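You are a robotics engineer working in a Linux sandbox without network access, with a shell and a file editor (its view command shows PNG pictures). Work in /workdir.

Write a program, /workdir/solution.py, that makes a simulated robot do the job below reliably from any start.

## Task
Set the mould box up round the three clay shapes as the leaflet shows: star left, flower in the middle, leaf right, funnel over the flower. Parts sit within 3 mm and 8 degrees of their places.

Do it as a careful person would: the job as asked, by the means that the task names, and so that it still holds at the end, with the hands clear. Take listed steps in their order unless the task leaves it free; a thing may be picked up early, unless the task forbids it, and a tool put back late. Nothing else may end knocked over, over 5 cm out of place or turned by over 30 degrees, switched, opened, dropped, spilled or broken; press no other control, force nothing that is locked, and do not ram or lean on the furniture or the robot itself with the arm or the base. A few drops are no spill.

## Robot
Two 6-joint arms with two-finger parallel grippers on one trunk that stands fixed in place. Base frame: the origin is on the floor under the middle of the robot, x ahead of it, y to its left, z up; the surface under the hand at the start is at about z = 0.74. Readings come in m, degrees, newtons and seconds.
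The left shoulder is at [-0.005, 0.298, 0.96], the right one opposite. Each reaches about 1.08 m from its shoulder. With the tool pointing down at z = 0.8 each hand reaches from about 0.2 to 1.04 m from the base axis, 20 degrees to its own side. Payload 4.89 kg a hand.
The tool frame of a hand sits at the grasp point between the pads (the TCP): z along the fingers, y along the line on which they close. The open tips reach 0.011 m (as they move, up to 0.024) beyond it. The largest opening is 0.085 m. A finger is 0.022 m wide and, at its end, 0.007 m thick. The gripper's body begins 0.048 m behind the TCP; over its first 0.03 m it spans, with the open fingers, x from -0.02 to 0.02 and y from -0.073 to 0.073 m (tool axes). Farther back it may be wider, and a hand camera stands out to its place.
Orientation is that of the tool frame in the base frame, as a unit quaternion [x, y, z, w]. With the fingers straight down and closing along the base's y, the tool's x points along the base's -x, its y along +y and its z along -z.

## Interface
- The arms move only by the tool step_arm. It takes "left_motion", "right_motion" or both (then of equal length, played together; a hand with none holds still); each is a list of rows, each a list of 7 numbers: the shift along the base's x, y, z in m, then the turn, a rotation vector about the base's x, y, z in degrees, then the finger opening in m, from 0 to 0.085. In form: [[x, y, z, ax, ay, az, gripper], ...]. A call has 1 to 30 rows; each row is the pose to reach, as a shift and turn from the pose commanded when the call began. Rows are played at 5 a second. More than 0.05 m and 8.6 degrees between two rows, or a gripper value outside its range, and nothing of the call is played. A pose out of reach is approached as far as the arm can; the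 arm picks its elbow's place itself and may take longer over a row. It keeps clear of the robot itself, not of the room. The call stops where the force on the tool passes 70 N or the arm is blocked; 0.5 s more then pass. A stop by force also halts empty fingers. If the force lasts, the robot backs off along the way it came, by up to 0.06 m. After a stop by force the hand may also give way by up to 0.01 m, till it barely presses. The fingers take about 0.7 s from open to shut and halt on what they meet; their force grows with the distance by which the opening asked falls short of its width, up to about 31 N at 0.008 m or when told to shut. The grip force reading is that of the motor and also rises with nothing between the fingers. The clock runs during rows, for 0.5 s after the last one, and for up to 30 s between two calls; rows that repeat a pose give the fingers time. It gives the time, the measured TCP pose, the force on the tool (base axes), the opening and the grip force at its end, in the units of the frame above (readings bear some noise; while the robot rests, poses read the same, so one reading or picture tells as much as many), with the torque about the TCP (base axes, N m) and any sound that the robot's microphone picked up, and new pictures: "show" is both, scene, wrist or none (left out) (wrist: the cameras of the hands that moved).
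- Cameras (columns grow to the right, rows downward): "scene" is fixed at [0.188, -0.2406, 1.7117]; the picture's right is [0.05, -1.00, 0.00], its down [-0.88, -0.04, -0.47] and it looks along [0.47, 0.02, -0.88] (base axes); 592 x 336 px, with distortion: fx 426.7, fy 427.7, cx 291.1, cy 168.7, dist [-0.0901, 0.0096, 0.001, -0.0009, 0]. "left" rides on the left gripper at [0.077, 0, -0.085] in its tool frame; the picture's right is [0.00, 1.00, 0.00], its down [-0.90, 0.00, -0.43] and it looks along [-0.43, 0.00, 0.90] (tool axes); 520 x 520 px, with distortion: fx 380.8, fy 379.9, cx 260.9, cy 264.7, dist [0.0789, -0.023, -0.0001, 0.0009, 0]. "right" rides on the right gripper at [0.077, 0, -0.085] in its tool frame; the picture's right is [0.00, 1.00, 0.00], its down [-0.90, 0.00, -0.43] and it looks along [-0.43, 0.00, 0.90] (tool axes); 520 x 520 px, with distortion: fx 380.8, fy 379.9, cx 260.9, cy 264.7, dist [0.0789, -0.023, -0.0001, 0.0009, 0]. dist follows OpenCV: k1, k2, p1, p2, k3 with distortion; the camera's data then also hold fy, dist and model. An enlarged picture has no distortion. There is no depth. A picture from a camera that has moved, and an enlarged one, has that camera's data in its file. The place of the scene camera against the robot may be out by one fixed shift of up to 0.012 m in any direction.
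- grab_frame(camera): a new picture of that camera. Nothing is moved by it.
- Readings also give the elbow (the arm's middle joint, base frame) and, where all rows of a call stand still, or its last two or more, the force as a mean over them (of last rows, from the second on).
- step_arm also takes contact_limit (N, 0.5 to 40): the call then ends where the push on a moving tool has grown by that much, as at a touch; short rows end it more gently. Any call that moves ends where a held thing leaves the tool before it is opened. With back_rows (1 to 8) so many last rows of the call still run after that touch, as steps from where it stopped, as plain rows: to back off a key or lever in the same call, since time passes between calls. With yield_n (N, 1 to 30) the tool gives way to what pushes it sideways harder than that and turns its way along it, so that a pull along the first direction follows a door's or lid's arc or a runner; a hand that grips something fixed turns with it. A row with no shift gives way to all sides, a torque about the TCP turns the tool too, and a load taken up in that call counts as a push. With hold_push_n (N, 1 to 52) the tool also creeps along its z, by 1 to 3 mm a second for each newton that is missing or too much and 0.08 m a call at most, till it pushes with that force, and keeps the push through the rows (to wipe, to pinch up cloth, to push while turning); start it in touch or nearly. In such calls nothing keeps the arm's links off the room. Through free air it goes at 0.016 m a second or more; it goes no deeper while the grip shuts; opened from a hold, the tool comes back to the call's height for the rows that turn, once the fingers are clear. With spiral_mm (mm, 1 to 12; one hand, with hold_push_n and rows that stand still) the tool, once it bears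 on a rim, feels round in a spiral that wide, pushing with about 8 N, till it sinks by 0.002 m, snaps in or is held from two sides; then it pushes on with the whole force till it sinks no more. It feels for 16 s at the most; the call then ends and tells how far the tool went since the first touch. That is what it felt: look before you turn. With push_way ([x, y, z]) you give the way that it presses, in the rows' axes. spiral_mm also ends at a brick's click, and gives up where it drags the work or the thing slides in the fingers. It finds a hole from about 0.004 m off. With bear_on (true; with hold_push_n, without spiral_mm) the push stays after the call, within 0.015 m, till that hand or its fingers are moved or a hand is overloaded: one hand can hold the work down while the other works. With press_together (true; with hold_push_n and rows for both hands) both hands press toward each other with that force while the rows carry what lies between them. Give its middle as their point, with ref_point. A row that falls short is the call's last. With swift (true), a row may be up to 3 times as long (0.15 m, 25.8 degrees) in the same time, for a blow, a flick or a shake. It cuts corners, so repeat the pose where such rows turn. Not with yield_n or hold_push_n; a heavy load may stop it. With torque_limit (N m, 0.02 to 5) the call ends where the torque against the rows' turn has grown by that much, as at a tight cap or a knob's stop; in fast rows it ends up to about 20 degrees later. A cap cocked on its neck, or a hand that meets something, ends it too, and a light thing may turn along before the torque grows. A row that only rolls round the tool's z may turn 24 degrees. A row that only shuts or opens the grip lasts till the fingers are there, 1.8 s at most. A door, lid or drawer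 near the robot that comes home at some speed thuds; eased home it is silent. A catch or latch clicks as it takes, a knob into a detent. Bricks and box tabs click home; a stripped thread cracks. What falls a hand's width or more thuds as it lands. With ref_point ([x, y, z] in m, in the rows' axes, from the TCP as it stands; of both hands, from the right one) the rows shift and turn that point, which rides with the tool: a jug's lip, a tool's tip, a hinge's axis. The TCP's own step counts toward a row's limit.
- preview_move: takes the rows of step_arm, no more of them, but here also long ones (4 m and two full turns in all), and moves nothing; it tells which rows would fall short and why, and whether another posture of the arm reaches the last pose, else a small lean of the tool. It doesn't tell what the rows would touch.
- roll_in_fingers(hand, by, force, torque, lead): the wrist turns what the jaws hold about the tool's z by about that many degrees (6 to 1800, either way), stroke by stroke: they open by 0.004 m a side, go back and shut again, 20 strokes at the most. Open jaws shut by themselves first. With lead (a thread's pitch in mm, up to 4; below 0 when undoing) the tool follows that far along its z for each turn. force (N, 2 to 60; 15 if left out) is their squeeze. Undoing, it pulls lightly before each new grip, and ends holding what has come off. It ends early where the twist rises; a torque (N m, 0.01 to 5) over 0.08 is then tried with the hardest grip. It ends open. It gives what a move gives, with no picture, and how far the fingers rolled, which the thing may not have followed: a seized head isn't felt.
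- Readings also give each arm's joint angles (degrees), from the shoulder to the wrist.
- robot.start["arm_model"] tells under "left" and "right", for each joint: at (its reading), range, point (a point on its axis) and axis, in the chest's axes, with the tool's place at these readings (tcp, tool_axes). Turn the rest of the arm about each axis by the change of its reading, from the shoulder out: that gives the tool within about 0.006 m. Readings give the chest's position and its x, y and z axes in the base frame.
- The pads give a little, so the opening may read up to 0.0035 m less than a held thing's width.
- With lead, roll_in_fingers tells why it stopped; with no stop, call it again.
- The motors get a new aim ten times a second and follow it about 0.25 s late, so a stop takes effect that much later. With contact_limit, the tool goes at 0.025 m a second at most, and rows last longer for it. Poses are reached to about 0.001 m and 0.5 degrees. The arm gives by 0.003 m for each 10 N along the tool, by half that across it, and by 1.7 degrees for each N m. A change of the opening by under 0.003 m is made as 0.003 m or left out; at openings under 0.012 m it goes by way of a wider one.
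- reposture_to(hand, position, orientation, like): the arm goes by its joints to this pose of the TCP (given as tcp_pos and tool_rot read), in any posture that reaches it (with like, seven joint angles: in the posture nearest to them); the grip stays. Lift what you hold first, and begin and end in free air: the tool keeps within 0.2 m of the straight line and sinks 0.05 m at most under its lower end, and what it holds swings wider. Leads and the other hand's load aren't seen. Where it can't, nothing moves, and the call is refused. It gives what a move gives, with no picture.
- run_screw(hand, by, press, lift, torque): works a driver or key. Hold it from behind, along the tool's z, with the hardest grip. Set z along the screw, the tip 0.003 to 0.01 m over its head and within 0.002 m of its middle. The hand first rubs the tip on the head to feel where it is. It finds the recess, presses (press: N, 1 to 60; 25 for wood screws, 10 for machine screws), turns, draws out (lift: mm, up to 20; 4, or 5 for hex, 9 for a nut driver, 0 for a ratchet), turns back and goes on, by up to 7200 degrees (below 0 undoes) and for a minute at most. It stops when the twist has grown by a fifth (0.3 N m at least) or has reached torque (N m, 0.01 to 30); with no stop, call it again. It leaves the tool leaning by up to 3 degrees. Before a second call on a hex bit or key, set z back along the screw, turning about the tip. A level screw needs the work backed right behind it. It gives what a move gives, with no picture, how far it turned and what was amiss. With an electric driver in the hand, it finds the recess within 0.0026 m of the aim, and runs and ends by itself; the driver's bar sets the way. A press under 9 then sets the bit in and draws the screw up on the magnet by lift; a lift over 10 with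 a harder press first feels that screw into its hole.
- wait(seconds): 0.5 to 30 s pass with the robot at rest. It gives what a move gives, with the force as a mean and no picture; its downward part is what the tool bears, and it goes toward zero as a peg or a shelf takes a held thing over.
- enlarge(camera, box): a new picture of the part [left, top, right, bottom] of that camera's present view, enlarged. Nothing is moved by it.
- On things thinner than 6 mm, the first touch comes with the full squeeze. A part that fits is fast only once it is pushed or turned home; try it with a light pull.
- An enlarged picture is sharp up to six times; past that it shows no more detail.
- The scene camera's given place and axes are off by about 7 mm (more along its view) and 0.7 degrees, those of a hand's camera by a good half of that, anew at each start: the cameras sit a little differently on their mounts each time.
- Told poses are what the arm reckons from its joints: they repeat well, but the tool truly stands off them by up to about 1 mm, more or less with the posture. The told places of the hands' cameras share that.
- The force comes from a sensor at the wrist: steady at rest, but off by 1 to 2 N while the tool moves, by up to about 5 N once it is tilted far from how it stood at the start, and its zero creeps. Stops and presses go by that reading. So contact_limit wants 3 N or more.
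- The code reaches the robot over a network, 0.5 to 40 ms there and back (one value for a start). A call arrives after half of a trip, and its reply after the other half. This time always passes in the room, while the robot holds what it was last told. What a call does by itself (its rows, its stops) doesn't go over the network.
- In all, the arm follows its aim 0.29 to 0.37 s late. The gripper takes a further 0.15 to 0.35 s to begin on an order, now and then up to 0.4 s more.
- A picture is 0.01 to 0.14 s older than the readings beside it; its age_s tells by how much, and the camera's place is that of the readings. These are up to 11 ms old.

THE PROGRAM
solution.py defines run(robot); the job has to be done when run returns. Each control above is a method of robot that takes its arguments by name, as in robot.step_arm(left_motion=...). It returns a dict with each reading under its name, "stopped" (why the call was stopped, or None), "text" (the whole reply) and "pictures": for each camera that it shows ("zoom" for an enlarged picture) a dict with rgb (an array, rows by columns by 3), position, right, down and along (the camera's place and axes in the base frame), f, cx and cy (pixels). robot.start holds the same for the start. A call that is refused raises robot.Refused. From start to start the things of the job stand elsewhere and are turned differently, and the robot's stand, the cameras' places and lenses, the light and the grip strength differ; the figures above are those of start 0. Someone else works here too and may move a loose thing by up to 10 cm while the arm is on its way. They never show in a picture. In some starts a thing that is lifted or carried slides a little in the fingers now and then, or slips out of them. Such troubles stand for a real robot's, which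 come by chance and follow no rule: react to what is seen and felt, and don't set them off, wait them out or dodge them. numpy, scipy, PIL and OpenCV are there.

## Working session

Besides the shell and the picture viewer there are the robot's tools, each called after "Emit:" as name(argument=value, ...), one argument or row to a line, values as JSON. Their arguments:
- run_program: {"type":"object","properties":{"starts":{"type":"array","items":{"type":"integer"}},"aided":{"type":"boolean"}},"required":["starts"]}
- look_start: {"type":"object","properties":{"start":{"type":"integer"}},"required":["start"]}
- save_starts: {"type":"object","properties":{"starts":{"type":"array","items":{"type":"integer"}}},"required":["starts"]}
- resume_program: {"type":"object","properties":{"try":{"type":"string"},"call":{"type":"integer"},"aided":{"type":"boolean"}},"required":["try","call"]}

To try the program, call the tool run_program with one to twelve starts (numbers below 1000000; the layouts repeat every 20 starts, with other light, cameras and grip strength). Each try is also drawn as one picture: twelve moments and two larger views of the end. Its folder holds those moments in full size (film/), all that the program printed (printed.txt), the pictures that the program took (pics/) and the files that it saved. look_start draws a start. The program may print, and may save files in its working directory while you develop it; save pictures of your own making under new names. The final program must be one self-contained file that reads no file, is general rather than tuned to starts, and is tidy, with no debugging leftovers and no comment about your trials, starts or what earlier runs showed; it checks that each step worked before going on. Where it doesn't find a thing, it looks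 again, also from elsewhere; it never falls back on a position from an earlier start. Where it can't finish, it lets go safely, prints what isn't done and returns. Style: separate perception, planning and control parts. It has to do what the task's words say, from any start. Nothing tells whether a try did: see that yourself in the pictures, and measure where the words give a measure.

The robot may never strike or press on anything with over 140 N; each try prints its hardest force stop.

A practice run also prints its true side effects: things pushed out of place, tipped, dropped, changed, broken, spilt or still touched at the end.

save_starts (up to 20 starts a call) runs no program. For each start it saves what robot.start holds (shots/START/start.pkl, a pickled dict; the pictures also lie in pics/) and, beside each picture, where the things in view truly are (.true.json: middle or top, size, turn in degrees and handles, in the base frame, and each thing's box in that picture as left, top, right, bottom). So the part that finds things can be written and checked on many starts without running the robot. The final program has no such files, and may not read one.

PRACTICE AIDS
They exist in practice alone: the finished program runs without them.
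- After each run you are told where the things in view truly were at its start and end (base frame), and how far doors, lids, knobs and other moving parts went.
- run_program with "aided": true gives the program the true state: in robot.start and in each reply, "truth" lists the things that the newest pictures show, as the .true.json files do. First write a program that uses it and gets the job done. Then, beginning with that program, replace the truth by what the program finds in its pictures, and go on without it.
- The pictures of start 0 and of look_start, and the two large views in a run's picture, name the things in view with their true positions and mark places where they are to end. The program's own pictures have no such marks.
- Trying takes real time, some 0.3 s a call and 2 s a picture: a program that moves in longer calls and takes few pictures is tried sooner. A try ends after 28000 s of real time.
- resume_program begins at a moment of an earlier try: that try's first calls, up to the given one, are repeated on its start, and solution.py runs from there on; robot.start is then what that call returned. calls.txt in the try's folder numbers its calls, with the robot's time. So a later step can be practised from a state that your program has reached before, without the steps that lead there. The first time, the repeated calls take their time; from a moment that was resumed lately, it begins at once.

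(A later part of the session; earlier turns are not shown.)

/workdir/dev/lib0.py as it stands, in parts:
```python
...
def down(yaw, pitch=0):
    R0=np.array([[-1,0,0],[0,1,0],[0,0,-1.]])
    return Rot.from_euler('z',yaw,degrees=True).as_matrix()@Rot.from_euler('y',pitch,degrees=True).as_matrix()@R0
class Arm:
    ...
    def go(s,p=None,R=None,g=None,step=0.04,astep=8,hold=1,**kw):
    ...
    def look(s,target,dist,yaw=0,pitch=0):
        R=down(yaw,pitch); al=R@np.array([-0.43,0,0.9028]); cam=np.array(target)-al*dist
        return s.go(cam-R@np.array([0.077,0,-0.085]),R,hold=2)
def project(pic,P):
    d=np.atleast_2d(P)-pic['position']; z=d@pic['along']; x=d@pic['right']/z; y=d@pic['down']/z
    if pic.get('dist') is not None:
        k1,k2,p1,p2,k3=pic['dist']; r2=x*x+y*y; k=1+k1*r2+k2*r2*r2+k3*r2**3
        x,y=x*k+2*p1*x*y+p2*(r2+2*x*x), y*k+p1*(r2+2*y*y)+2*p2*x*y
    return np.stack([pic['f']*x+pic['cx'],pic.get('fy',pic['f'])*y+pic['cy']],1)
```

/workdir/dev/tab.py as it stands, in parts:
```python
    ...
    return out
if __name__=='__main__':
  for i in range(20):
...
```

View /workdir/dev/a.png

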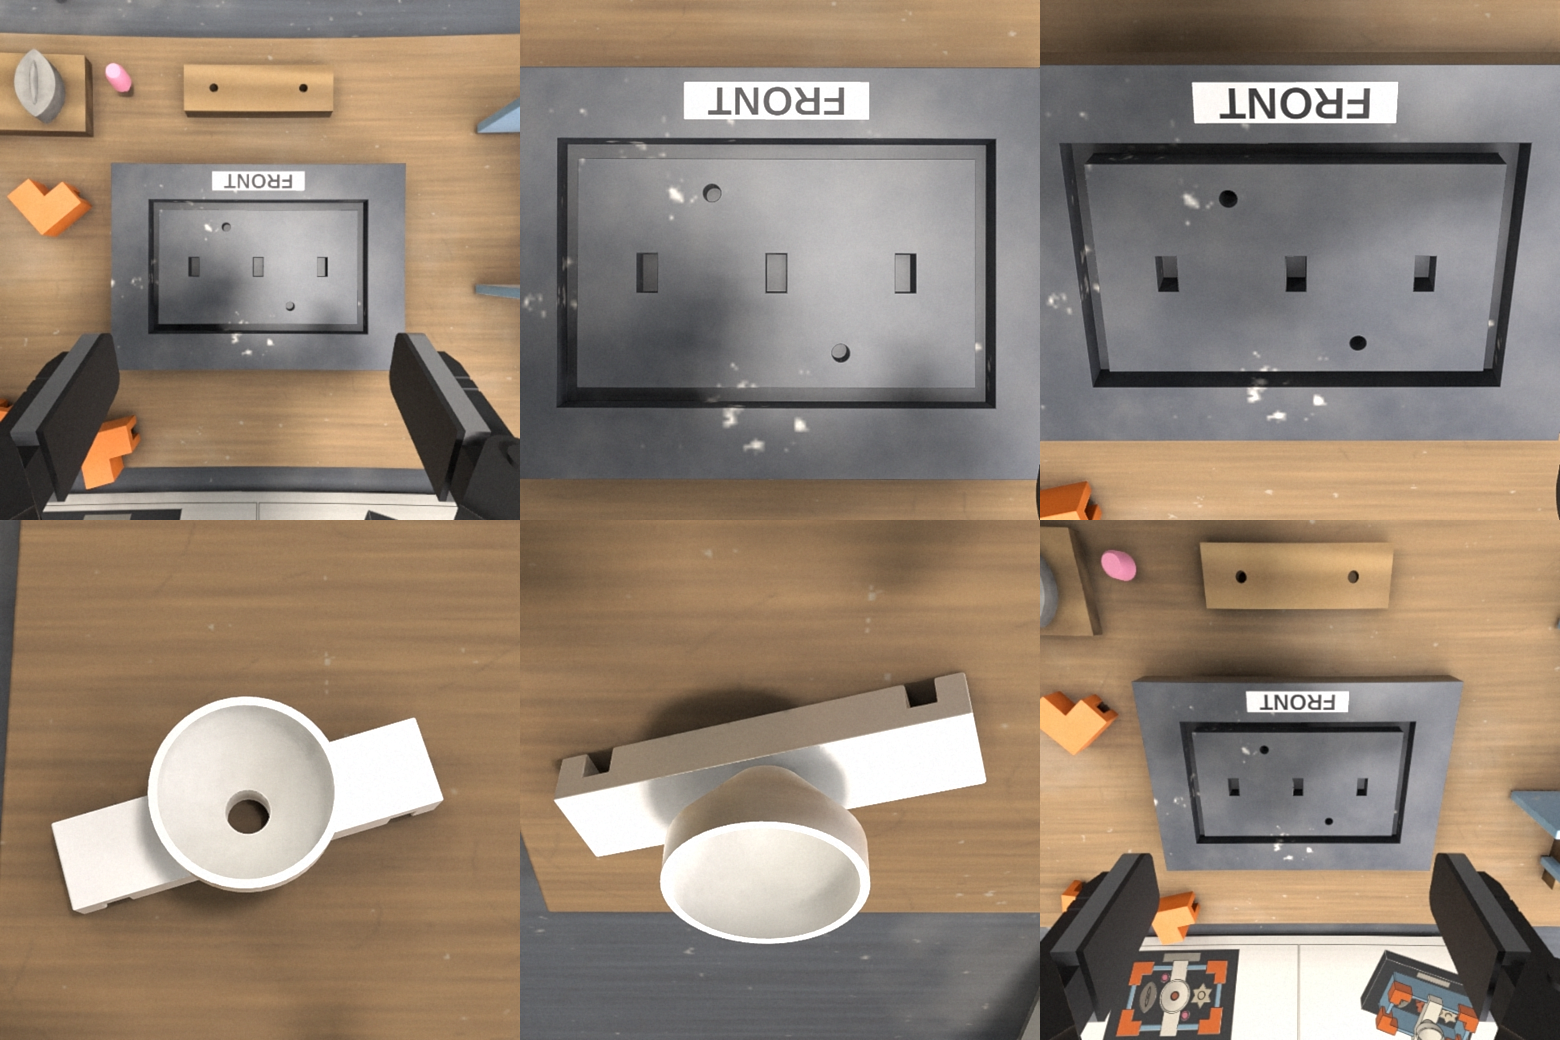

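View /workdir/dev/b.png

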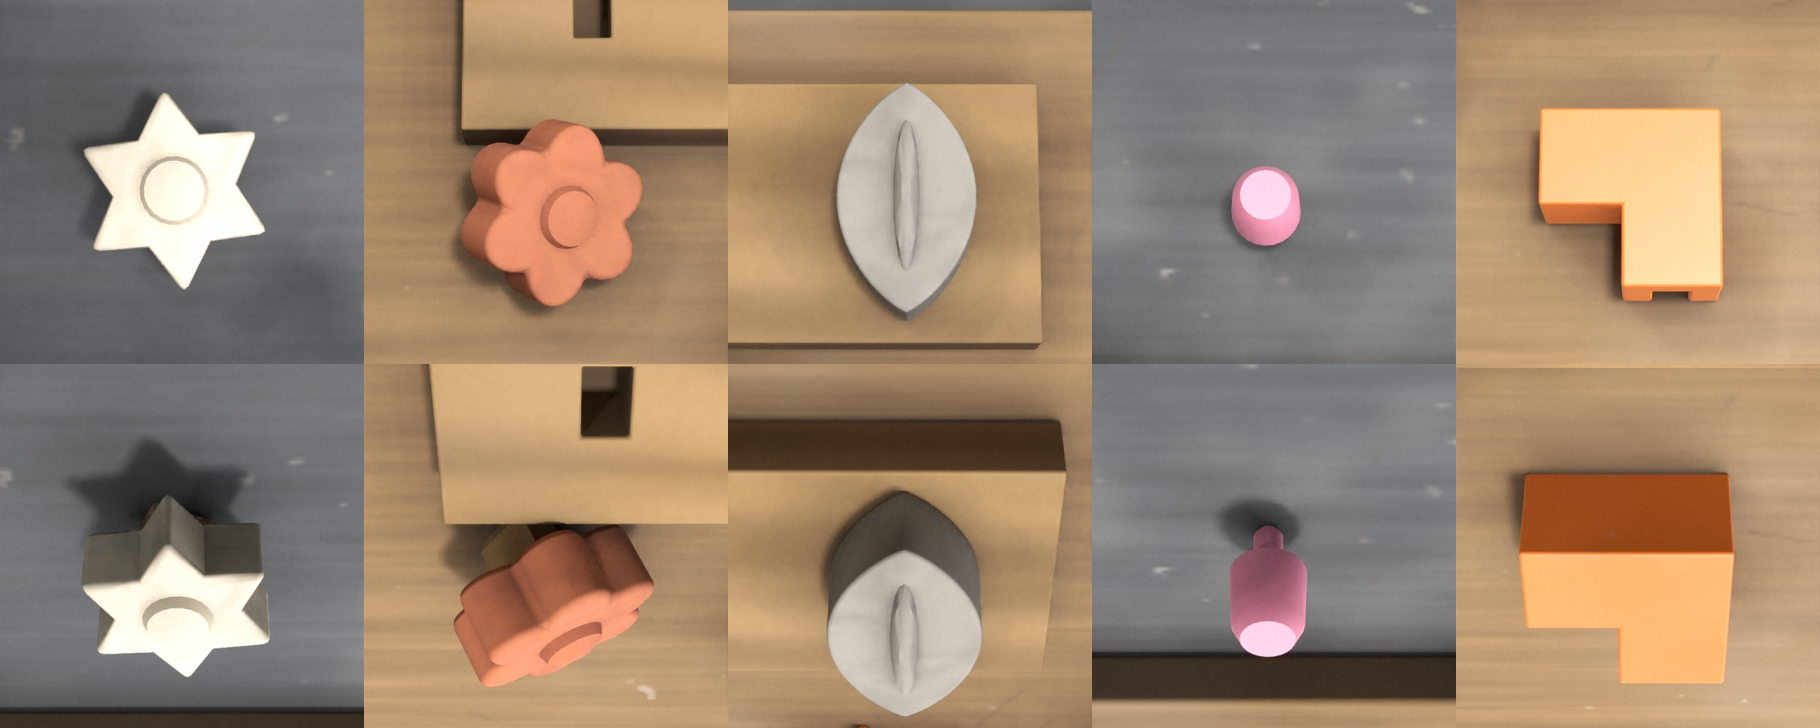

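```bash
cd /workdir; cat > dev/e2.py <<'E'
def run(robot):
    L=Arm(robot,'left'); R=Arm(robot,'right')
    out={}
    def shot(a,name,target=None,half=None):
        if target is None: r=robot.grab_frame(camera=a.side)
        else:
            pic=dict(robot.start['pictures'][a.side]); Rm=Rot.from_quat(a.last[a.side+'_tool_rot']).as_matrix()
            pic['position']=np.array(a.last[a.side+'_tcp_pos'])+Rm@[.077,0,-.085]; pic['right']=Rm@[0,1,0]; pic['down']=Rm@[-.9028,0,-.43]; pic['along']=Rm@[-.43,0,.9028]
            u=project(pic,np.array(target))[0]; h=max(44,half*380/((np.array(target)-pic['position'])@pic['along']))
            u=np.clip(u,h,520-h)
            r=robot.enlarge(camera=a.side,box=[int(u[0]-h),int(u[1]-h),int(u[0]+h),int(u[1]+h)])
        p=list(r['pictures'].values())[0]; p['tcp']=a.last[a.side+'_tcp_pos']; p['rot']=a.last[a.side+'_tool_rot']; p['read']={k:v for k,v in a.last.items() if k.startswith(('left','right'))}; out[name]=p; cv2.imwrite(name+'.png',p['rgb'][:,:,::-1])
        return r
    L.go([.5,.45,1.05])
    B=np.array([0.678,-0.13,0.774])
    for k,(yaw,pitch,d) in enumerate([(0,25.5,.25),(0,0,.25),(0,-15,.2),(90,0,.25),(90,20,.18),(-90,0,.25),(-45,0,.3),(45,0,.2),(140,20,.25)]):
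        R.look(B,d,yaw,pitch); shot(R,f'Rbase{k}',B,.11 if k not in(0,4) else .08)
    R.look(B,.2,0,25.5); shot(R,'Rb_sock',B,.025); shot(R,'Rb_hole',B+[.025,.02,0],.025); shot(R,'Rb_corner',B+[.04,.068,0],.025)
    R.go([.5,-.45,1.05],down(0))
    for k,(yaw,pitch,d) in enumerate([(0,25.5,.25),(0,0,.25),(90,0,.25),(-90,0,.25),(-45,0,.3),(45,0,.2)]):
        L.look(B,d,yaw,pitch); shot(L,f'Lbase{k}',B,.11)
    W=np.array([.665,.09,.78])
    for k,(yaw,pitch,d) in enumerate([(0,25.5,.28),(0,-10,.3),(-90,-10,.3),(-45,-10,.3)]):
        L.look(W,d,yaw,pitch); shot(L,f'Lwall{k}',W,.12)
    L.go([.5,.3,1.1],down(0))
    # views of the leaflet and room
    L.go([.55,.2,1.15],down(-30,-15)); shot(L,'Lroom0')
    L.go([.75,.35,1.05],down(-90,-20)); shot(L,'Lroom1')
    # left camera looks at right hand
    L.go([.5,.3,1.1],down(0))
    P=np.array([.5,-.15,1.0])
    L.look(P+[0,0,.03],.33,-70,-60)
    for yaw in (20,-70):
        for g in (.085,.03):
            R.go(P,down(yaw),g=g,hold=5); L.last=R.last; shot(L,f'hand{yaw}_{g}',P+[0,0,.05],.12)
    def pick(name,p,yaw,gopen,gshut):
        p=np.array(p); R.go([p[0],p[1],.9],down(yaw),g=gopen); R.go(p+[0,0,.04],hold=3); R.go(p,step=.01,hold=3)
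        shot(R,name+'_pre',p-[0,0,.02],.04)
        r=R.go(g=gshut,hold=6); print(name,r['right_width'],r['right_grasp_force'],r['right_ft_force'])
        R.go(p+[0,0,.03],step=.01); R.go([p[0],p[1],1.0]); R.go(P,down(20)); shot(R,name+'_own',P-[0,0,.02],.04)
        for k,(y,pt) in enumerate([(20,0),(-70,0),(-70,-60)]):
            R.go(P,down(y,pt),hold=2); L.last=R.last; shot(L,f'{name}_o{k}',P+R.R@[0,0,.025],.06 if name=='bridge' else .03)
        R.go(P,down(yaw)); R.go([p[0],p[1],.9]); R.go(p+[0,0,.02]); R.go(p,step=.005,hold=3); R.go(g=gopen,hold=5); R.go([p[0],p[1],.9])
    pick('star',[.461,-.365,.751+.0237],66,.045,0)
    pick('flower_skip',[.563,-.27,.765+.0237],0,.04,0)
    pick('stud',[.484,-.271,.750+.024],0,.03,0)
    pick('clip',[.636,-.342,.762+.0235],0,.045,0)
    pick('bridge',[.744,-.44,.782+.022],-73,.065,0)
    pickle.dump(out,open('pics.pkl','wb'))
E
cat dev/lib0.py dev/e2.py > solution.py
```

```text
(no output)
```

Emit:
run_program(
  starts=[0],
)

```text
start 0: the program ran to its end; ended at 269 s after 164 calls; force stops 0; side effects: none; picture: runs/005_start0/film.png
truly, at the start (base frame, m): cream clay star middle [0.461, -0.365, 0.751], turned 156.0 degrees; brown clay flower middle [0.603, -0.4, 0.763], turned 55.0 degrees; grey clay leaf middle [0.563, -0.27, 0.765], turned -90.0 degrees; pink key stud middle [0.484, -0.271, 0.752], turned -31.0 degrees; pink key stud middle [0.554, -0.222, 0.764], turned -168.0 degrees; long blue wall middle [0.583, 0.09, 0.781], turned -90.0 degrees; long blue wall middle [0.693, 0.09, 0.781], turned -90.0 degrees; short blue wall middle [0.748, 0.09, 0.781], turned -90.0 degrees; short blue wall middle [0.638, 0.09, 0.781], turned -90.0 degrees; orange corner clip middle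 [0.788, -0.293, 0.761], turned 80.0 degrees; orange corner clip middle [0.636, -0.342, 0.761], turned -90.0 degrees; orange corner clip middle [0.635, -0.269, 0.761], turned 131.0 degrees; orange corner clip middle [0.802, -0.228, 0.761], turned 14.0 degrees; white funnel bridge middle [0.744, -0.44, 0.773], turned 17.0 degrees; yellow t-shirt middle [0.667, -0.625, 0.775], its own corners (two of the hem, then the upper outer ends) [[0.587, -0.62, 0.742], [0.662, -0.602, 0.741], [0.684, -0.723, 0.741], [0.607, -0.552, 0.743]], the middle of its top edge [0.759, -0.677, 0.742], 17% lying open; black mould base middle [0.678, -0.13, 0.763], turned -90.0 degrees
truly, at the end (base frame, m): cream clay star middle [0.461, -0.364, 0.752], turned 156.0 degrees; brown clay flower middle [0.603, -0.4, 0.763], turned 55.0 degrees; grey clay leaf middle [0.563, -0.27, 0.765], turned -90.0 degrees; pink key stud middle [0.484, -0.271, 0.752], turned -32.0 degrees; pink key stud middle [0.554, -0.222, 0.764], turned -168.0 degrees; long blue wall middle [0.583, 0.09, 0.781], turned -90.0 degrees; long blue wall middle [0.693, 0.09, 0.781], turned -90.0 degrees; short blue wall middle [0.748, 0.09, 0.781], turned -90.0 degrees; short blue wall middle [0.638, 0.09, 0.781], turned -90.0 degrees; orange corner clip middle [0.788, -0.293, 0.761], turned 80.0 degrees; orange corner clip middle [0.636, -0.342, 0.761], turned -90.0 degrees; orange corner clip middle [0.635, -0.269, 0.761], turned 131.0 degrees; orange corner clip middle [0.802, -0.228, 0.761], turned 14.0 degrees; white funnel bridge middle [0.749, -0.384, 0.773], turned 17.0 degrees; yellow t-shirt middle [0.667, -0.625, 0.775], its own corners (two of the hem, then the upper outer ends) [[0.587, -0.62, 0.742], [0.662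, -0.602, 0.741], [0.684, -0.723, 0.741], [0.607, -0.552, 0.743]], the middle of its top edge [0.759, -0.677, 0.742], 17% lying open; black mould base middle [0.678, -0.13, 0.763], turned -90.0 degrees
star 0.0304 30.5 [-0.2, -0.5, -0.1]
flower_skip 0.0248 30.4 [0.4, 0.4, 0.0]
stud 0.0129 30.5 [-0.9, 0.7, -0.1]
clip 0.0329 30.7 [0.2, 0.7, -0.2]
bridge 0.0 25.1 [-1.0, 0.6, -0.1]
```

```bash
cd /workdir; cat > dev/sheet.py <<'E'
import cv2,numpy as np,sys
def sheet(ims,cols,size,out,labels=None):
    T=[]
    for k,im in enumerate(ims):
        s=size/max(im.shape[:2]); im=cv2.resize(im,None,fx=s,fy=s,interpolation=cv2.INTER_AREA if s<1 else cv2.INTER_CUBIC)
        t=np.zeros((size,size,3),np.uint8); t[:im.shape[0],:im.shape[1]]=im[:size,:size]
        if labels: cv2.putText(t,str(labels[k]),(3,14),0,0.45,(0,0,0),3); cv2.putText(t,str(labels[k]),(3,14),0,0.45,(0,255,255),1)
        T.append(t)
    while len(T)%cols: T.append(np.zeros_like(T[0]))
    cv2.imwrite(out,np.vstack([np.hstack(T[i:i+cols]) for i in range(0,len(T),cols)]))
if __name__=='__main__':
    d,cols,size=sys.argv[1],int(sys.argv[2]),int(sys.argv[3]); N=sys.argv[4:]
    sheet([cv2.imread(f'{d}/{n}.png') for n in N],cols,size,'/workdir/dev/a.png',N)
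E
python3 dev/sheet.py runs/005_start0 5 360 star_own star_o0 star_o1 star_o2 star_pre flower_skip_own flower_skip_o0 flower_skip_o1 flower_skip_o2 stud_own stud_o0 stud_o1 clip_o0 clip_o1 clip_o2; cp dev/a.png dev/b.png
python3 dev/sheet.py runs/005_start0 4 420 hand20_0.085 hand20_0.03 hand-70_0.085 hand-70_0.03 Lwall1 Lwall2 Lroom0 Lroom1 Rb_sock Rb_hole Rb_corner clip_own
```

```text
(no output)
```

View /workdir/dev/b.png

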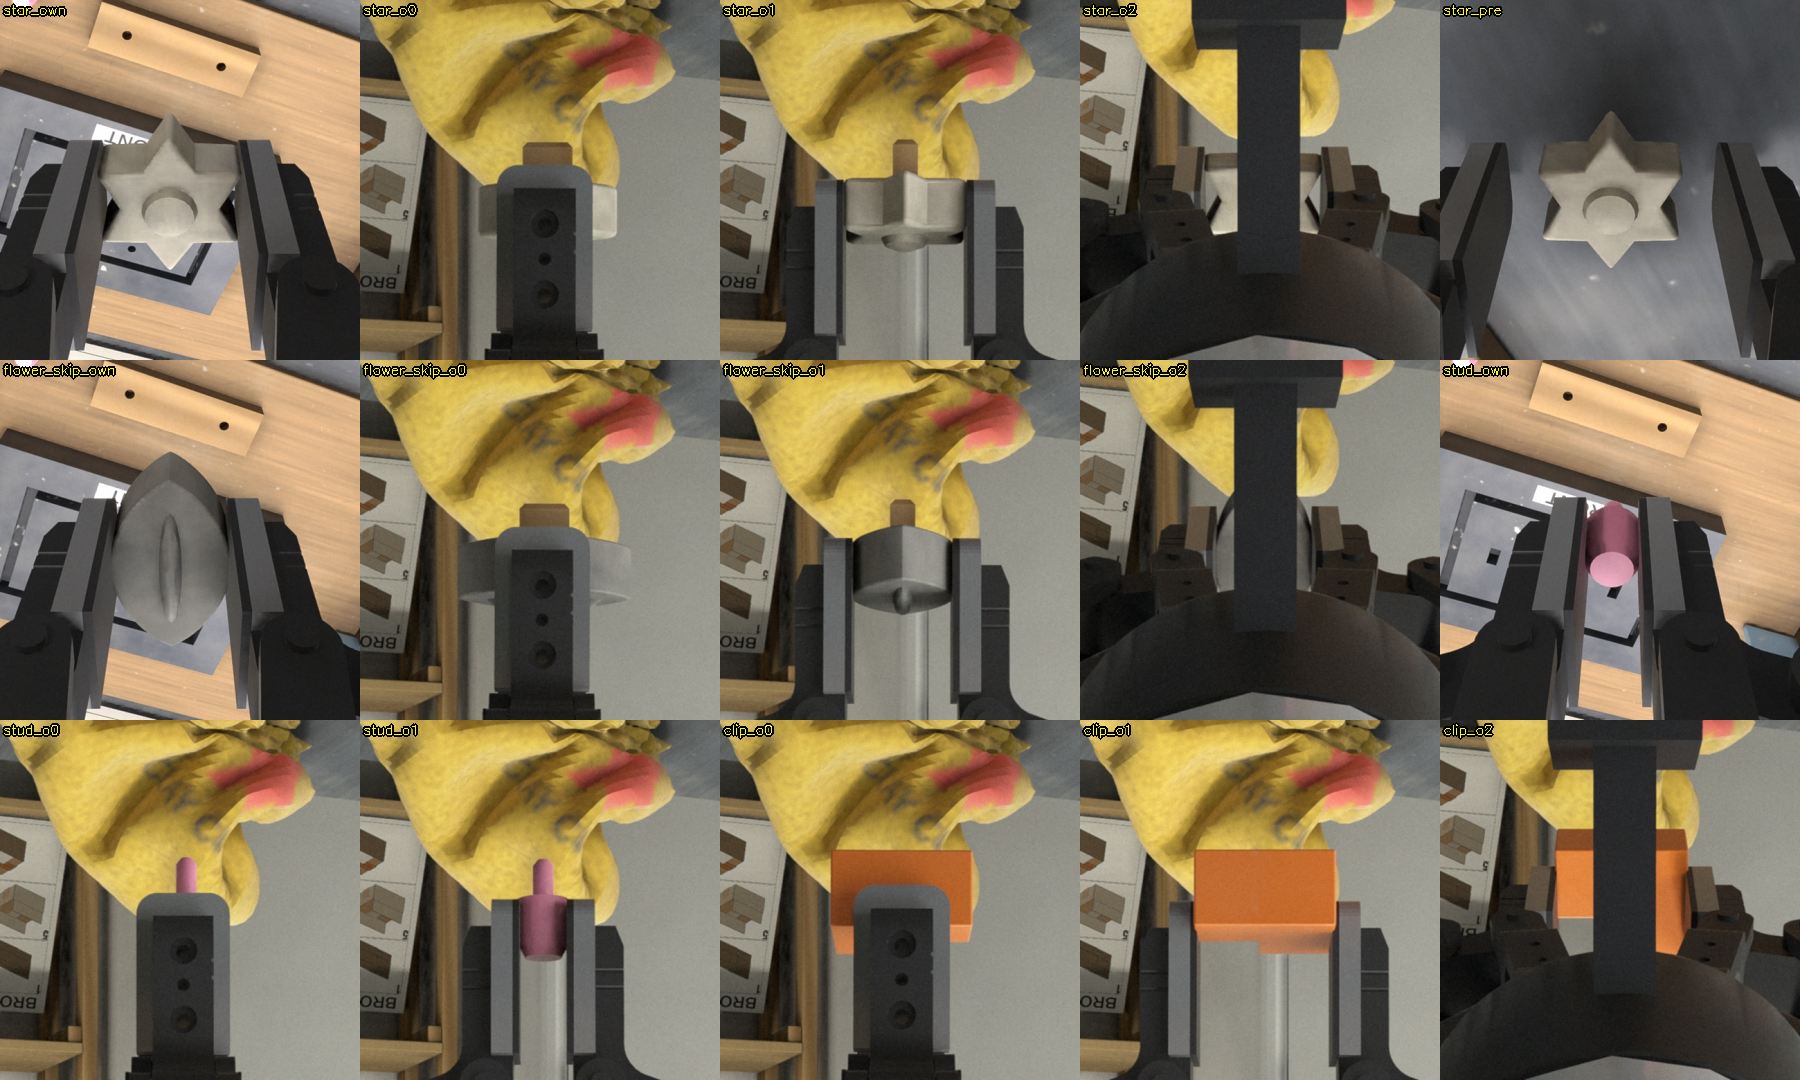

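View /workdir/dev/a.png

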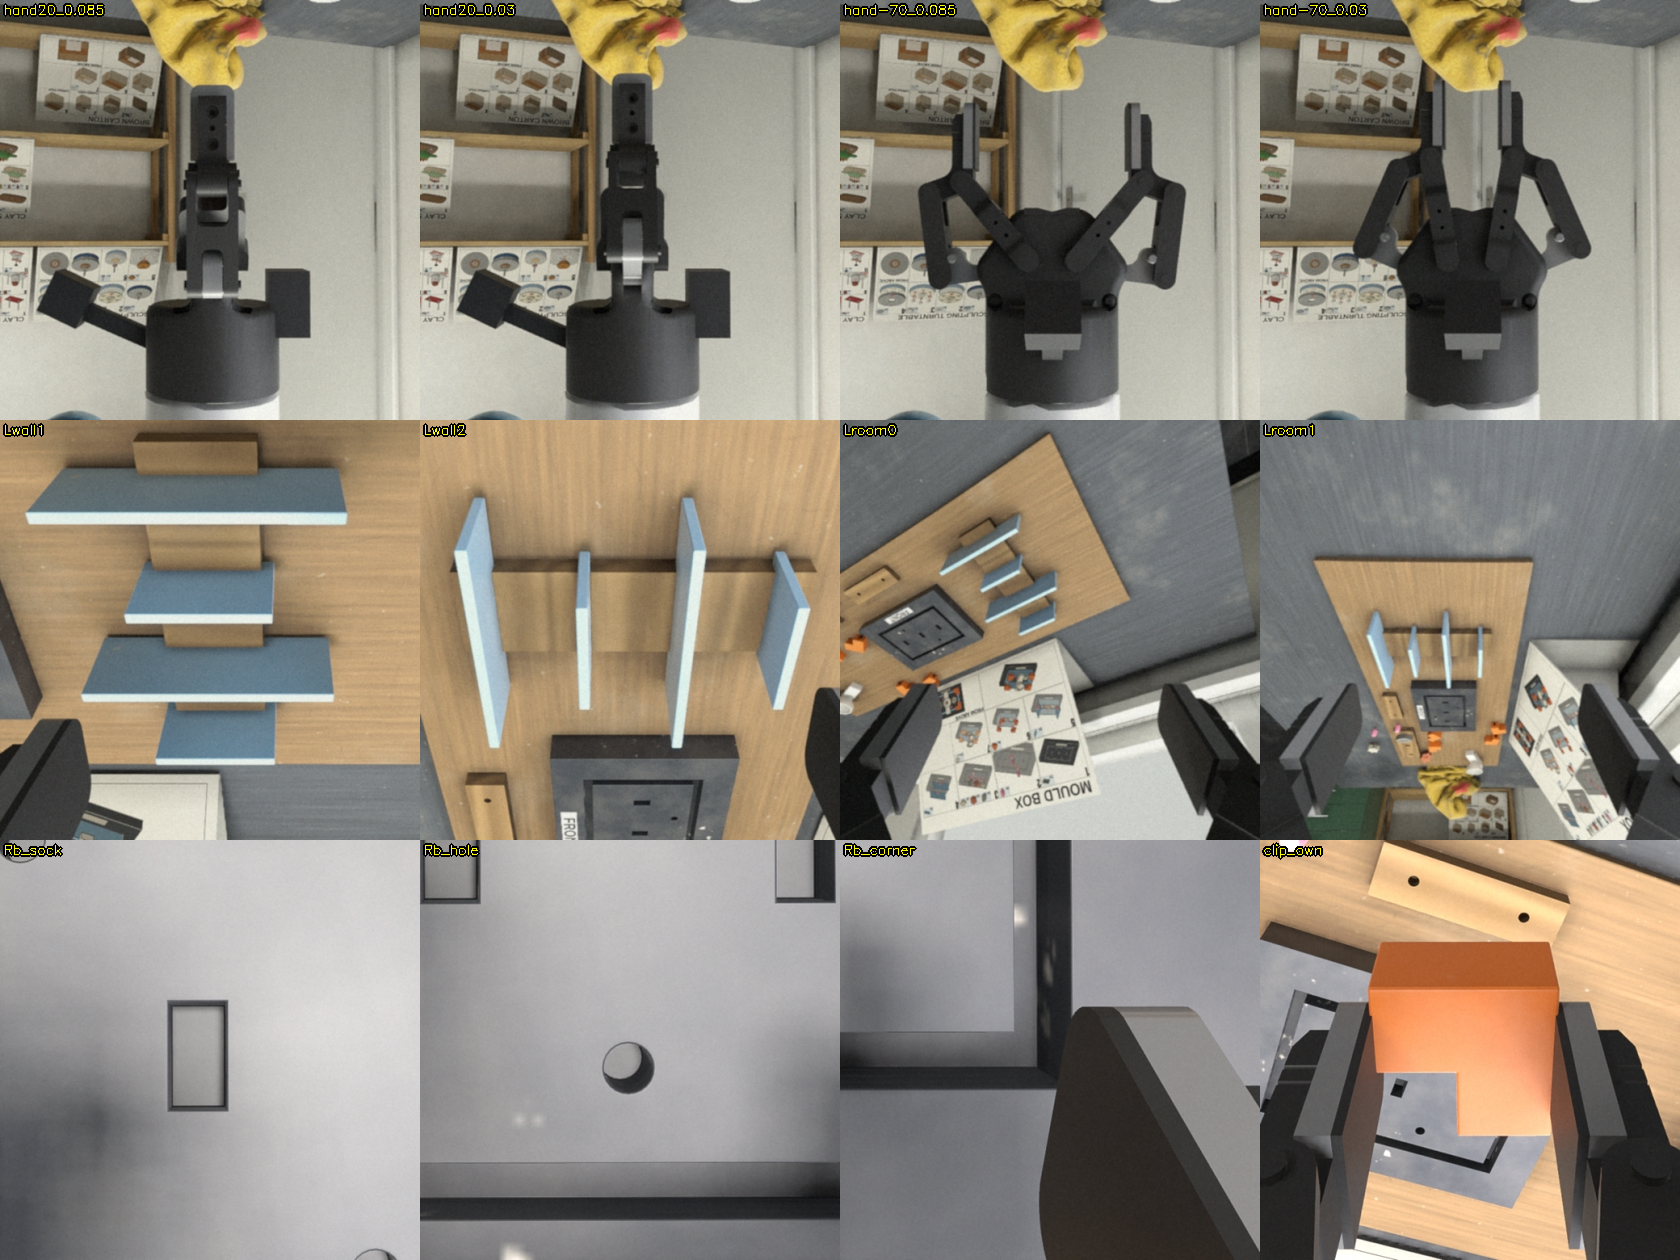

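```bash
mkdir -p /workdir/src; cd /workdir; cat > src/01_geometry.py <<'E'
# =============================================================================================
# Geometry: rigid motions and solids made of convex pieces
# =============================================================================================

MM = 0.001
UP = np.array([0.0, 0.0, 1.0])


def rigid(rotation=None, shift=(0, 0, 0)):
    pose = np.eye(4)
    if rotation is not None:
        pose[:3, :3] = rotation
    pose[:3, 3] = shift
    return pose


def spin(axis, degrees):
    """Rotation matrix about an axis, given as 'x', 'y', 'z' or a unit vector."""
    axis = np.eye(3)["xyz".index(axis)] if isinstance(axis, str) else np.asarray(axis, float)
    return cv2.Rodrigues(axis * np.radians(degrees))[0]


def flat_pose(x, y, z, yaw=0.0):
    return rigid(spin("z", yaw), (x, y, z))


def inverse(pose):
    return rigid(pose[:3, :3].T, -pose[:3, :3].T @ pose[:3, 3])


def apply(pose, points):
    return np.asarray(points) @ pose[:3, :3].T + pose[:3, 3]


def shifted(pose, shift):
    return rigid(pose[:3, :3], pose[:3, 3] + shift)


def nudged(pose, twist):
    """The pose moved by twist[:3] and turned about its own origin by twist[3:] (radians)."""
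    return rigid(cv2.Rodrigues(np.asarray(twist[3:], float))[0] @ pose[:3, :3], pose[:3, 3] + twist[:3])


def turn_between(first, second):
    """Rotation vector (degrees) that takes the first pose's axes to the second's."""
    return Rotation.from_matrix(second[:3, :3] @ first[:3, :3].T).as_rotvec(degrees=True)


def angle_between(first, second):
    cosine = (np.sum(first[:3, :3] * second[:3, :3]) - 1) / 2
    return float(np.degrees(np.arccos(np.clip(cosine, -1, 1))))


def distance(first, second):
    return float(np.linalg.norm(first[:3, 3] - second[:3, 3]))


def tilt_of(pose):
    return float(np.degrees(np.arccos(np.clip(pose[2, 2], -1, 1))))


def yaw_of(pose):
    return float(np.degrees(np.arctan2(pose[1, 0], pose[0, 0])))


def unit(vectors):
    vectors = np.asarray(vectors, float)
    return vectors / np.maximum(np.linalg.norm(vectors, axis=-1, keepdims=True), 1e-12)


def between(first, second, share):
    """The pose that share of the way along the straight path between two poses."""
    twist = np.r_[second[:3, 3] - first[:3, 3], np.radians(turn_between(first, second))]
    return nudged(first, twist * share)


def circle(radius, centre=(0, 0), corners=24):
    angle = 2 * np.pi * np.arange(corners) / corners
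    return np.asarray(centre) + radius * np.stack([np.cos(angle), np.sin(angle)], 1)


def rectangle(x0, x1, y0, y1):
    return np.array([[x0, y0], [x1, y0], [x1, y1], [x0, y1]], float)


def loft(*levels):
    """A convex piece through anticlockwise outlines, each given as (outline, height) in mm."""
    return np.array([np.c_[outline, np.full(len(outline), z)] for outline, z in levels]) * MM


def block(x0, x1, y0, y1, z0, z1):
    return loft((rectangle(x0, x1, y0, y1), z0), (rectangle(x0, x1, y0, y1), z1))


def turned(*profile, centre=(0, 0), corners=24):
    """A convex body of revolution through (radius, height) pairs in mm."""
    return loft(*[(circle(radius, centre, corners), z) for radius, z in profile])


def faces_and_edges(rings):
    """Face planes (normal, offset) and edges (start, end, normal, normal) of a lofted piece."""
    ahead = np.roll(rings, -1, axis=1)
    sides = unit(np.cross(ahead[:-1] - rings[:-1], rings[1:] - rings[:-1]))
    caps = np.broadcast_to(UP, rings[:1].shape)
    bands = np.concatenate([-caps, sides, caps])
    planes = np.vstack([np.c_[sides.reshape(-1, 3), np.sum(sides * rings[:-1], -1).ravel()],
                        np.r_[-UP, -rings[0, 0, 2]], np.r_[UP, rings[-1, 0, 2]]])
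    level = np.stack([rings, ahead, bands[:-1], bands[1:]], 2).reshape(-1, 4, 3)
    rising = np.stack([rings[:-1], rings[1:], np.roll(sides, 1, axis=1), sides], 2).reshape(-1, 4, 3)
    return planes, np.concatenate([level, rising])


class Solid:
    """A union of convex pieces, with points along its edges for matching against pictures."""

    def __init__(self, pieces, spacing=1.5 * MM, drawn=()):
        self.pieces = [piece.reshape(-1, 3) for piece in pieces]
        self.corners = np.vstack(self.pieces)
        self.centre = (self.corners.min(0) + self.corners.max(0)) / 2
        self.radius = float(np.linalg.norm(self.corners - self.centre, axis=1).max())
        planes, edges = zip(*map(faces_and_edges, pieces))
        self.starts = np.cumsum([0] + [len(p) for p in planes[:-1]])
        self.planes = np.vstack(planes)
        self.points, self.tangents, self.left, self.right = self._edge_points(np.concatenate(edges), spacing, drawn)
        self.sharp = np.sum(self.left * self.right, 1) < np.cos(np.radians(40))

    def _edge_points(self, edges, spacing, drawn):
        """Samples the edges that lie on the outside, and outlines drawn on upward faces."""
        def sample(edges):
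            counts = np.maximum(1, np.round(np.linalg.norm(edges[:, 1] - edges[:, 0], axis=1) / spacing)).astype(int)
            share = np.concatenate([(np.arange(n) + 0.5) / n for n in counts])[:, None]
            start, end, left, right = np.repeat(edges, counts, 0).transpose(1, 0, 2)
            return start + share * (end - start), unit(end - start), left, right

        points, tangents, left, right = sample(edges)
        outside = np.ones(len(points), bool)
        for face, other in ((left, right), (right, left)):
            along_face = -unit(other - face * np.sum(face * other, 1, keepdims=True))
            outside &= self.depth(points + 0.05 * MM * (face + along_face)) > 0
        found = [values[outside] for values in (points, tangents, left, right)]
        for outline in drawn:
            ring = loft(outline)[0]
            up = np.broadcast_to(UP, ring.shape)
            extra = sample(np.stack([ring, np.roll(ring, -1, 0), up, -up], 1))
            found = [np.vstack(pair) for pair in zip(found, extra)]
        return found

    def depth(self, points):
        """Distance of points from the surface (at most the true one), negative inside."""
        heights = points @ self.planes[:, :3].T - self.planes[:, 3]
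        return np.maximum.reduceat(heights, self.starts, axis=-1).min(-1)

    def hides(self, points, eye, margin=-0.2 * MM):
        """Which points the solid, grown by margin, hides from the eye (all in its own frame)."""
        heights = points @ self.planes[:, :3].T - self.planes[:, 3] - margin
        slopes = (eye - points) @ self.planes[:, :3].T
        slopes[np.abs(slopes) < 1e-9] = 1e-9
        crossing = -heights / slopes
        enter = np.maximum.reduceat(np.where(slopes < 0, crossing, 0.0), self.starts, axis=1)
        leave = np.minimum.reduceat(np.where(slopes > 0, crossing, 1.0), self.starts, axis=1)
        return (np.maximum(enter, 0) < np.minimum(leave, 1)).any(1)

    def visible_edges(self, eye):
        """Indices of the edge points seen from the eye, and which of them lie on a contour."""
        rays = eye - self.points
        left, right = np.sum(rays * self.left, 1) > 0, np.sum(rays * self.right, 1) > 0
        index = np.flatnonzero((left != right) | (left & self.sharp))
        index = index[~self.hides(self.points[index], eye)]
        return index, (left != right)[index]
E
cat > dev/meas.py <<'E'
import numpy as np, cv2, pickle, sys
from scipy.spatial.transform import Rotation
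from scipy.ndimage import map_coordinates
exec(open('/workdir/src/01_geometry.py').read())
def cam_of(p):
    R=np.stack([p['right'],p['down'],p['along']],1); u,_,vt=np.linalg.svd(R); return rigid(u@vt,p['position'])
def proj(p,C,P):
    q=apply(inverse(C),P); return q[:,:2]/q[:,2:]*p['f']+[p['cx'],p['cy']]
def prep(p):
    if 'g' not in p: p['g']=cv2.GaussianBlur(np.sqrt(p['rgb'].astype(np.float32)+8),(0,0),1.0)
    return p['g']
def search(p,uv,n,rng):
    g=prep(p); s=np.arange(-rng-1,rng+1.01,.5)
    X=(uv[:,None,0]+n[:,None,0]*s).astype(np.float32); Y=(uv[:,None,1]+n[:,None,1]*s).astype(np.float32)
    prof=sum(cv2.remap(g,X-k*n[:,1:2].astype(np.float32),Y+k*n[:,0:1].astype(np.float32),cv2.INTER_LINEAR) for k in(-2,0,2))/3
    d=np.linalg.norm(prof[:,2:]-prof[:,:-2],axis=2); s=s[1:-1]
    pk=(d[:,1:-1]>=d[:,:-2])&(d[:,1:-1]>d[:,2:]); sc=np.where(pk,np.minimum(d[:,1:-1],.5)*np.exp(-.5*(s[1:-1]/(rng*.6))**2),0)
    k=sc.argmax(1)+1; i=np.arange(len(k)); a,b,c=d[i,k-1],d[i,k],d[i,k+1]
    off=s[k]+.25*(a-c)/np.minimum(a-2*b+c,-1e-6)
    ok=(b>.12)&(sc.max(1)>0)&(uv>5).all(1)&(uv<515).all(1)
    return off,ok
def fit(fun,x0,pics,steps,prior=None,ranges=(14,10,7,5,4,3,3,3,3),mask=None):
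    """fun(x)-> per pic (C, world pts, world tangents)"""
    x=np.array(x0,float)
    for rng in ranges:
        geo=fun(x,None); J=[];r=[]; M=[]
        for p,(C,P,T,idx) in zip(pics,geo):
            uv=proj(p,C,P); t=unit(proj(p,C,P+T*1e-4)-uv); n=np.c_[-t[:,1],t[:,0]]
            off,ok=search(p,uv,n,rng)
            if mask: ok&=mask(p,uv)
            M.append((uv,n,off,ok,idx))
        cols=[]
        for k in range(len(x)):
            y=x.copy(); y[k]+=steps[k]*1e-2
            cols.append(np.concatenate([np.sum((proj(p,C,P)-m[0])*m[1],1)[m[3]] for p,(C,P,T,_),m in zip(pics,fun(y,[m[4] for m in M]),M)])/1e-2)
        J=np.array(cols).T; r=np.concatenate([m[2][m[3]] for m in M]); dx=np.zeros(len(x))
        W=np.diag(1/np.array(prior)**2*np.array(steps)**2); b0=(np.array(x0)-x)/steps
        for it in range(8):
            e=r-J@dx; w=1/(1+(e/max(.7,rng/5))**2)**2
            H=J.T@(J*w[:,None])+W; dx=np.linalg.solve(H,J.T@(w*r)+W@b0)
        x=x+dx*steps
    print('n',len(r),'median abs',np.median(np.abs(e)).round(2),[np.median(np.abs(m[2][m[3]])).round(2) for m in M])
    return x,M,np.sqrt(np.diag(np.linalg.inv(H)))*steps
def draw(p,m,s=1):
    im=cv2.resize(p['rgb'][:,:,::-1],None,fx=s,fy=s,interpolation=cv2.INTER_CUBIC)
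    for u,ok in zip(m[0],m[3]): cv2.circle(im,tuple(np.round(((u+.5)*s-.5)*16).astype(int).tolist()),14,(0,255,0) if ok else (0,0,255),-1,cv2.LINE_AA,4)
    return im
def mount(c): return rigid(cv2.Rodrigues(np.radians(c[3:6]))[0],np.array(c[:3])*MM)
E
cat > dev/m1.py <<'E'
from meas import *
from sheet import sheet
D=pickle.load(open('/workdir/runs/005_start0/pics.pkl','rb'))
def ring(o,n):
    a=o; b=np.roll(o,-1,0); s=(np.arange(n)+.5)/n*.9+.05
    P=(a[:,None]+(b-a)[:,None]*s[None,:,None]).reshape(-1,2); T=np.repeat(unit(b-a),n,0)
    return np.c_[P,np.zeros(len(P))]*MM,np.c_[T,np.zeros(len(P))]
names='ox oy gx gy ix iy sx sy sp hx hy hr lx0 lx1 ly'.split(); g0=[67,95,43.5,71.5,36.5,64.5,6.5,3.5,40,25,20,3,-62,-50,30]
def geom(g):
    ox,oy,gx,gy,ix,iy,sx,sy,sp,hx,hy,hr,l0,l1,ly=g
    L=[ring(rectangle(-ox,ox,-oy,oy),30),ring(rectangle(-gx,gx,-gy,gy),30),ring(rectangle(-ix,ix,-iy,iy),30),ring(rectangle(l0,l1,-ly,ly),8)]
    L+=[ring(rectangle(-sx,sx,k*sp-sy,k*sp+sy),6) for k in(-1,0,1)]+[ring(circle(hr,(k*hx,k*hy),24),1) for k in(-1,1)]
    return np.vstack([l[0] for l in L]),np.vstack([l[1] for l in L])
for side in 'RL':
    pics=[D[k] for k in D if k.startswith(side+'base') or k.startswith(side+'b_')]
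    def fun(x,idx):
        P,T=geom(x[10:]); B=flat_pose(x[0]*MM,x[1]*MM,x[2]*MM,x[3])
        return [(cam_of(p)@mount(x[4:10]),apply(B,P),T@B[:3,:3].T,None) for p in pics]
    x0=[678,-130,774,0]+[0]*6+g0
    x,M,sd=fit(fun,x0,pics,np.ones(len(x0)),[5,5,5,1,4,4,4,.5,.5,.5]+[.01]*12+[2]*3,ranges=(25,20,14,10,7,5))
    x,M,sd=fit(fun,x,pics,np.ones(len(x0)),[5,5,5,1,4,4,4,.5,.5,.5]+[.001,.001]+[1]*13,ranges=(6,5,4,3,3,3))
    print(x[:10].round(2),sd[:10].round(3)); print(dict(zip(names,x[10:].round(2).tolist())))
    np.save(f'mount{side}.npy',x[4:10])
    if side=='R': sheet([draw(p,m) for p,m in zip(pics,M)][2:10],4,450,'a.png')
E
cd dev; python3 m1.py
```

```text
n 4468 median abs 0.58 [np.float64(0.74), np.float64(0.47), np.float64(0.49), np.float64(0.53), np.float64(0.65), np.float64(0.63), np.float64(0.73), np.float64(0.49), np.float64(0.47), np.float64(0.82), np.float64(3.39), np.float64(0.44)]
n 4384 median abs 0.32 [np.float64(0.51), np.float64(0.3), np.float64(0.24), np.float64(0.42), np.float64(0.33), np.float64(0.25), np.float64(0.45), np.float64(0.25), np.float64(0.25), np.float64(1.11), np.float64(0.48), np.float64(1.62)]
[ 6.7758e+02 -1.2964e+02  7.7339e+02  1.3000e-01  2.2300e+00  8.1000e-01
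 -1.7000e-01  2.9000e-01 -2.0000e-02 -7.0000e-02] [0.013 0.012 0.043 0.067 0.073 0.062 0.06  0.014 0.017 0.066]
{'ox': 66.99, 'oy': 94.99, 'gx': 43.85, 'gy': 71.39, 'ix': 37.22, 'iy': 64.7, 'sx': 6.32, 'sy': 3.51, 'sp': 39.93, 'hx': 26.0, 'hy': 20.99, 'hr': 2.75, 'lx0': -62.28, 'lx1': -49.98, 'ly': 30.21}
n 2960 median abs 0.54 [np.float64(0.5), np.float64(0.43), np.float64(0.54), np.float64(0.64), np.float64(0.53), np.float64(0.66)]
n 2990 median abs 0.26 [np.float64(0.32), np.float64(0.22), np.float64(0.3), np.float64(0.23), np.float64(0.21), np.float64(0.34)]
[ 6.7945e+02 -1.2929e+02  7.7283e+02  1.7000e-01 -4.0000e-02  2.4600e+00
 -1.4900e+00  2.9000e-01  1.1000e-01 -2.1000e-01] [0.066 0.034 0.093 0.084 0.121 0.102 0.105 0.019 0.027 0.081]
{'ox': 66.99, 'oy': 95.0, 'gx': 43.79, 'gy': 71.33, 'ix': 37.35, 'iy': 64.84, 'sx': 6.31, 'sy': 3.3, 'sp': 42.05, 'hx': 26.02, 'hy': 21.0, 'hr': 2.57, 'lx0': -62.23, 'lx1': -49.86, 'ly': 30.2}
```

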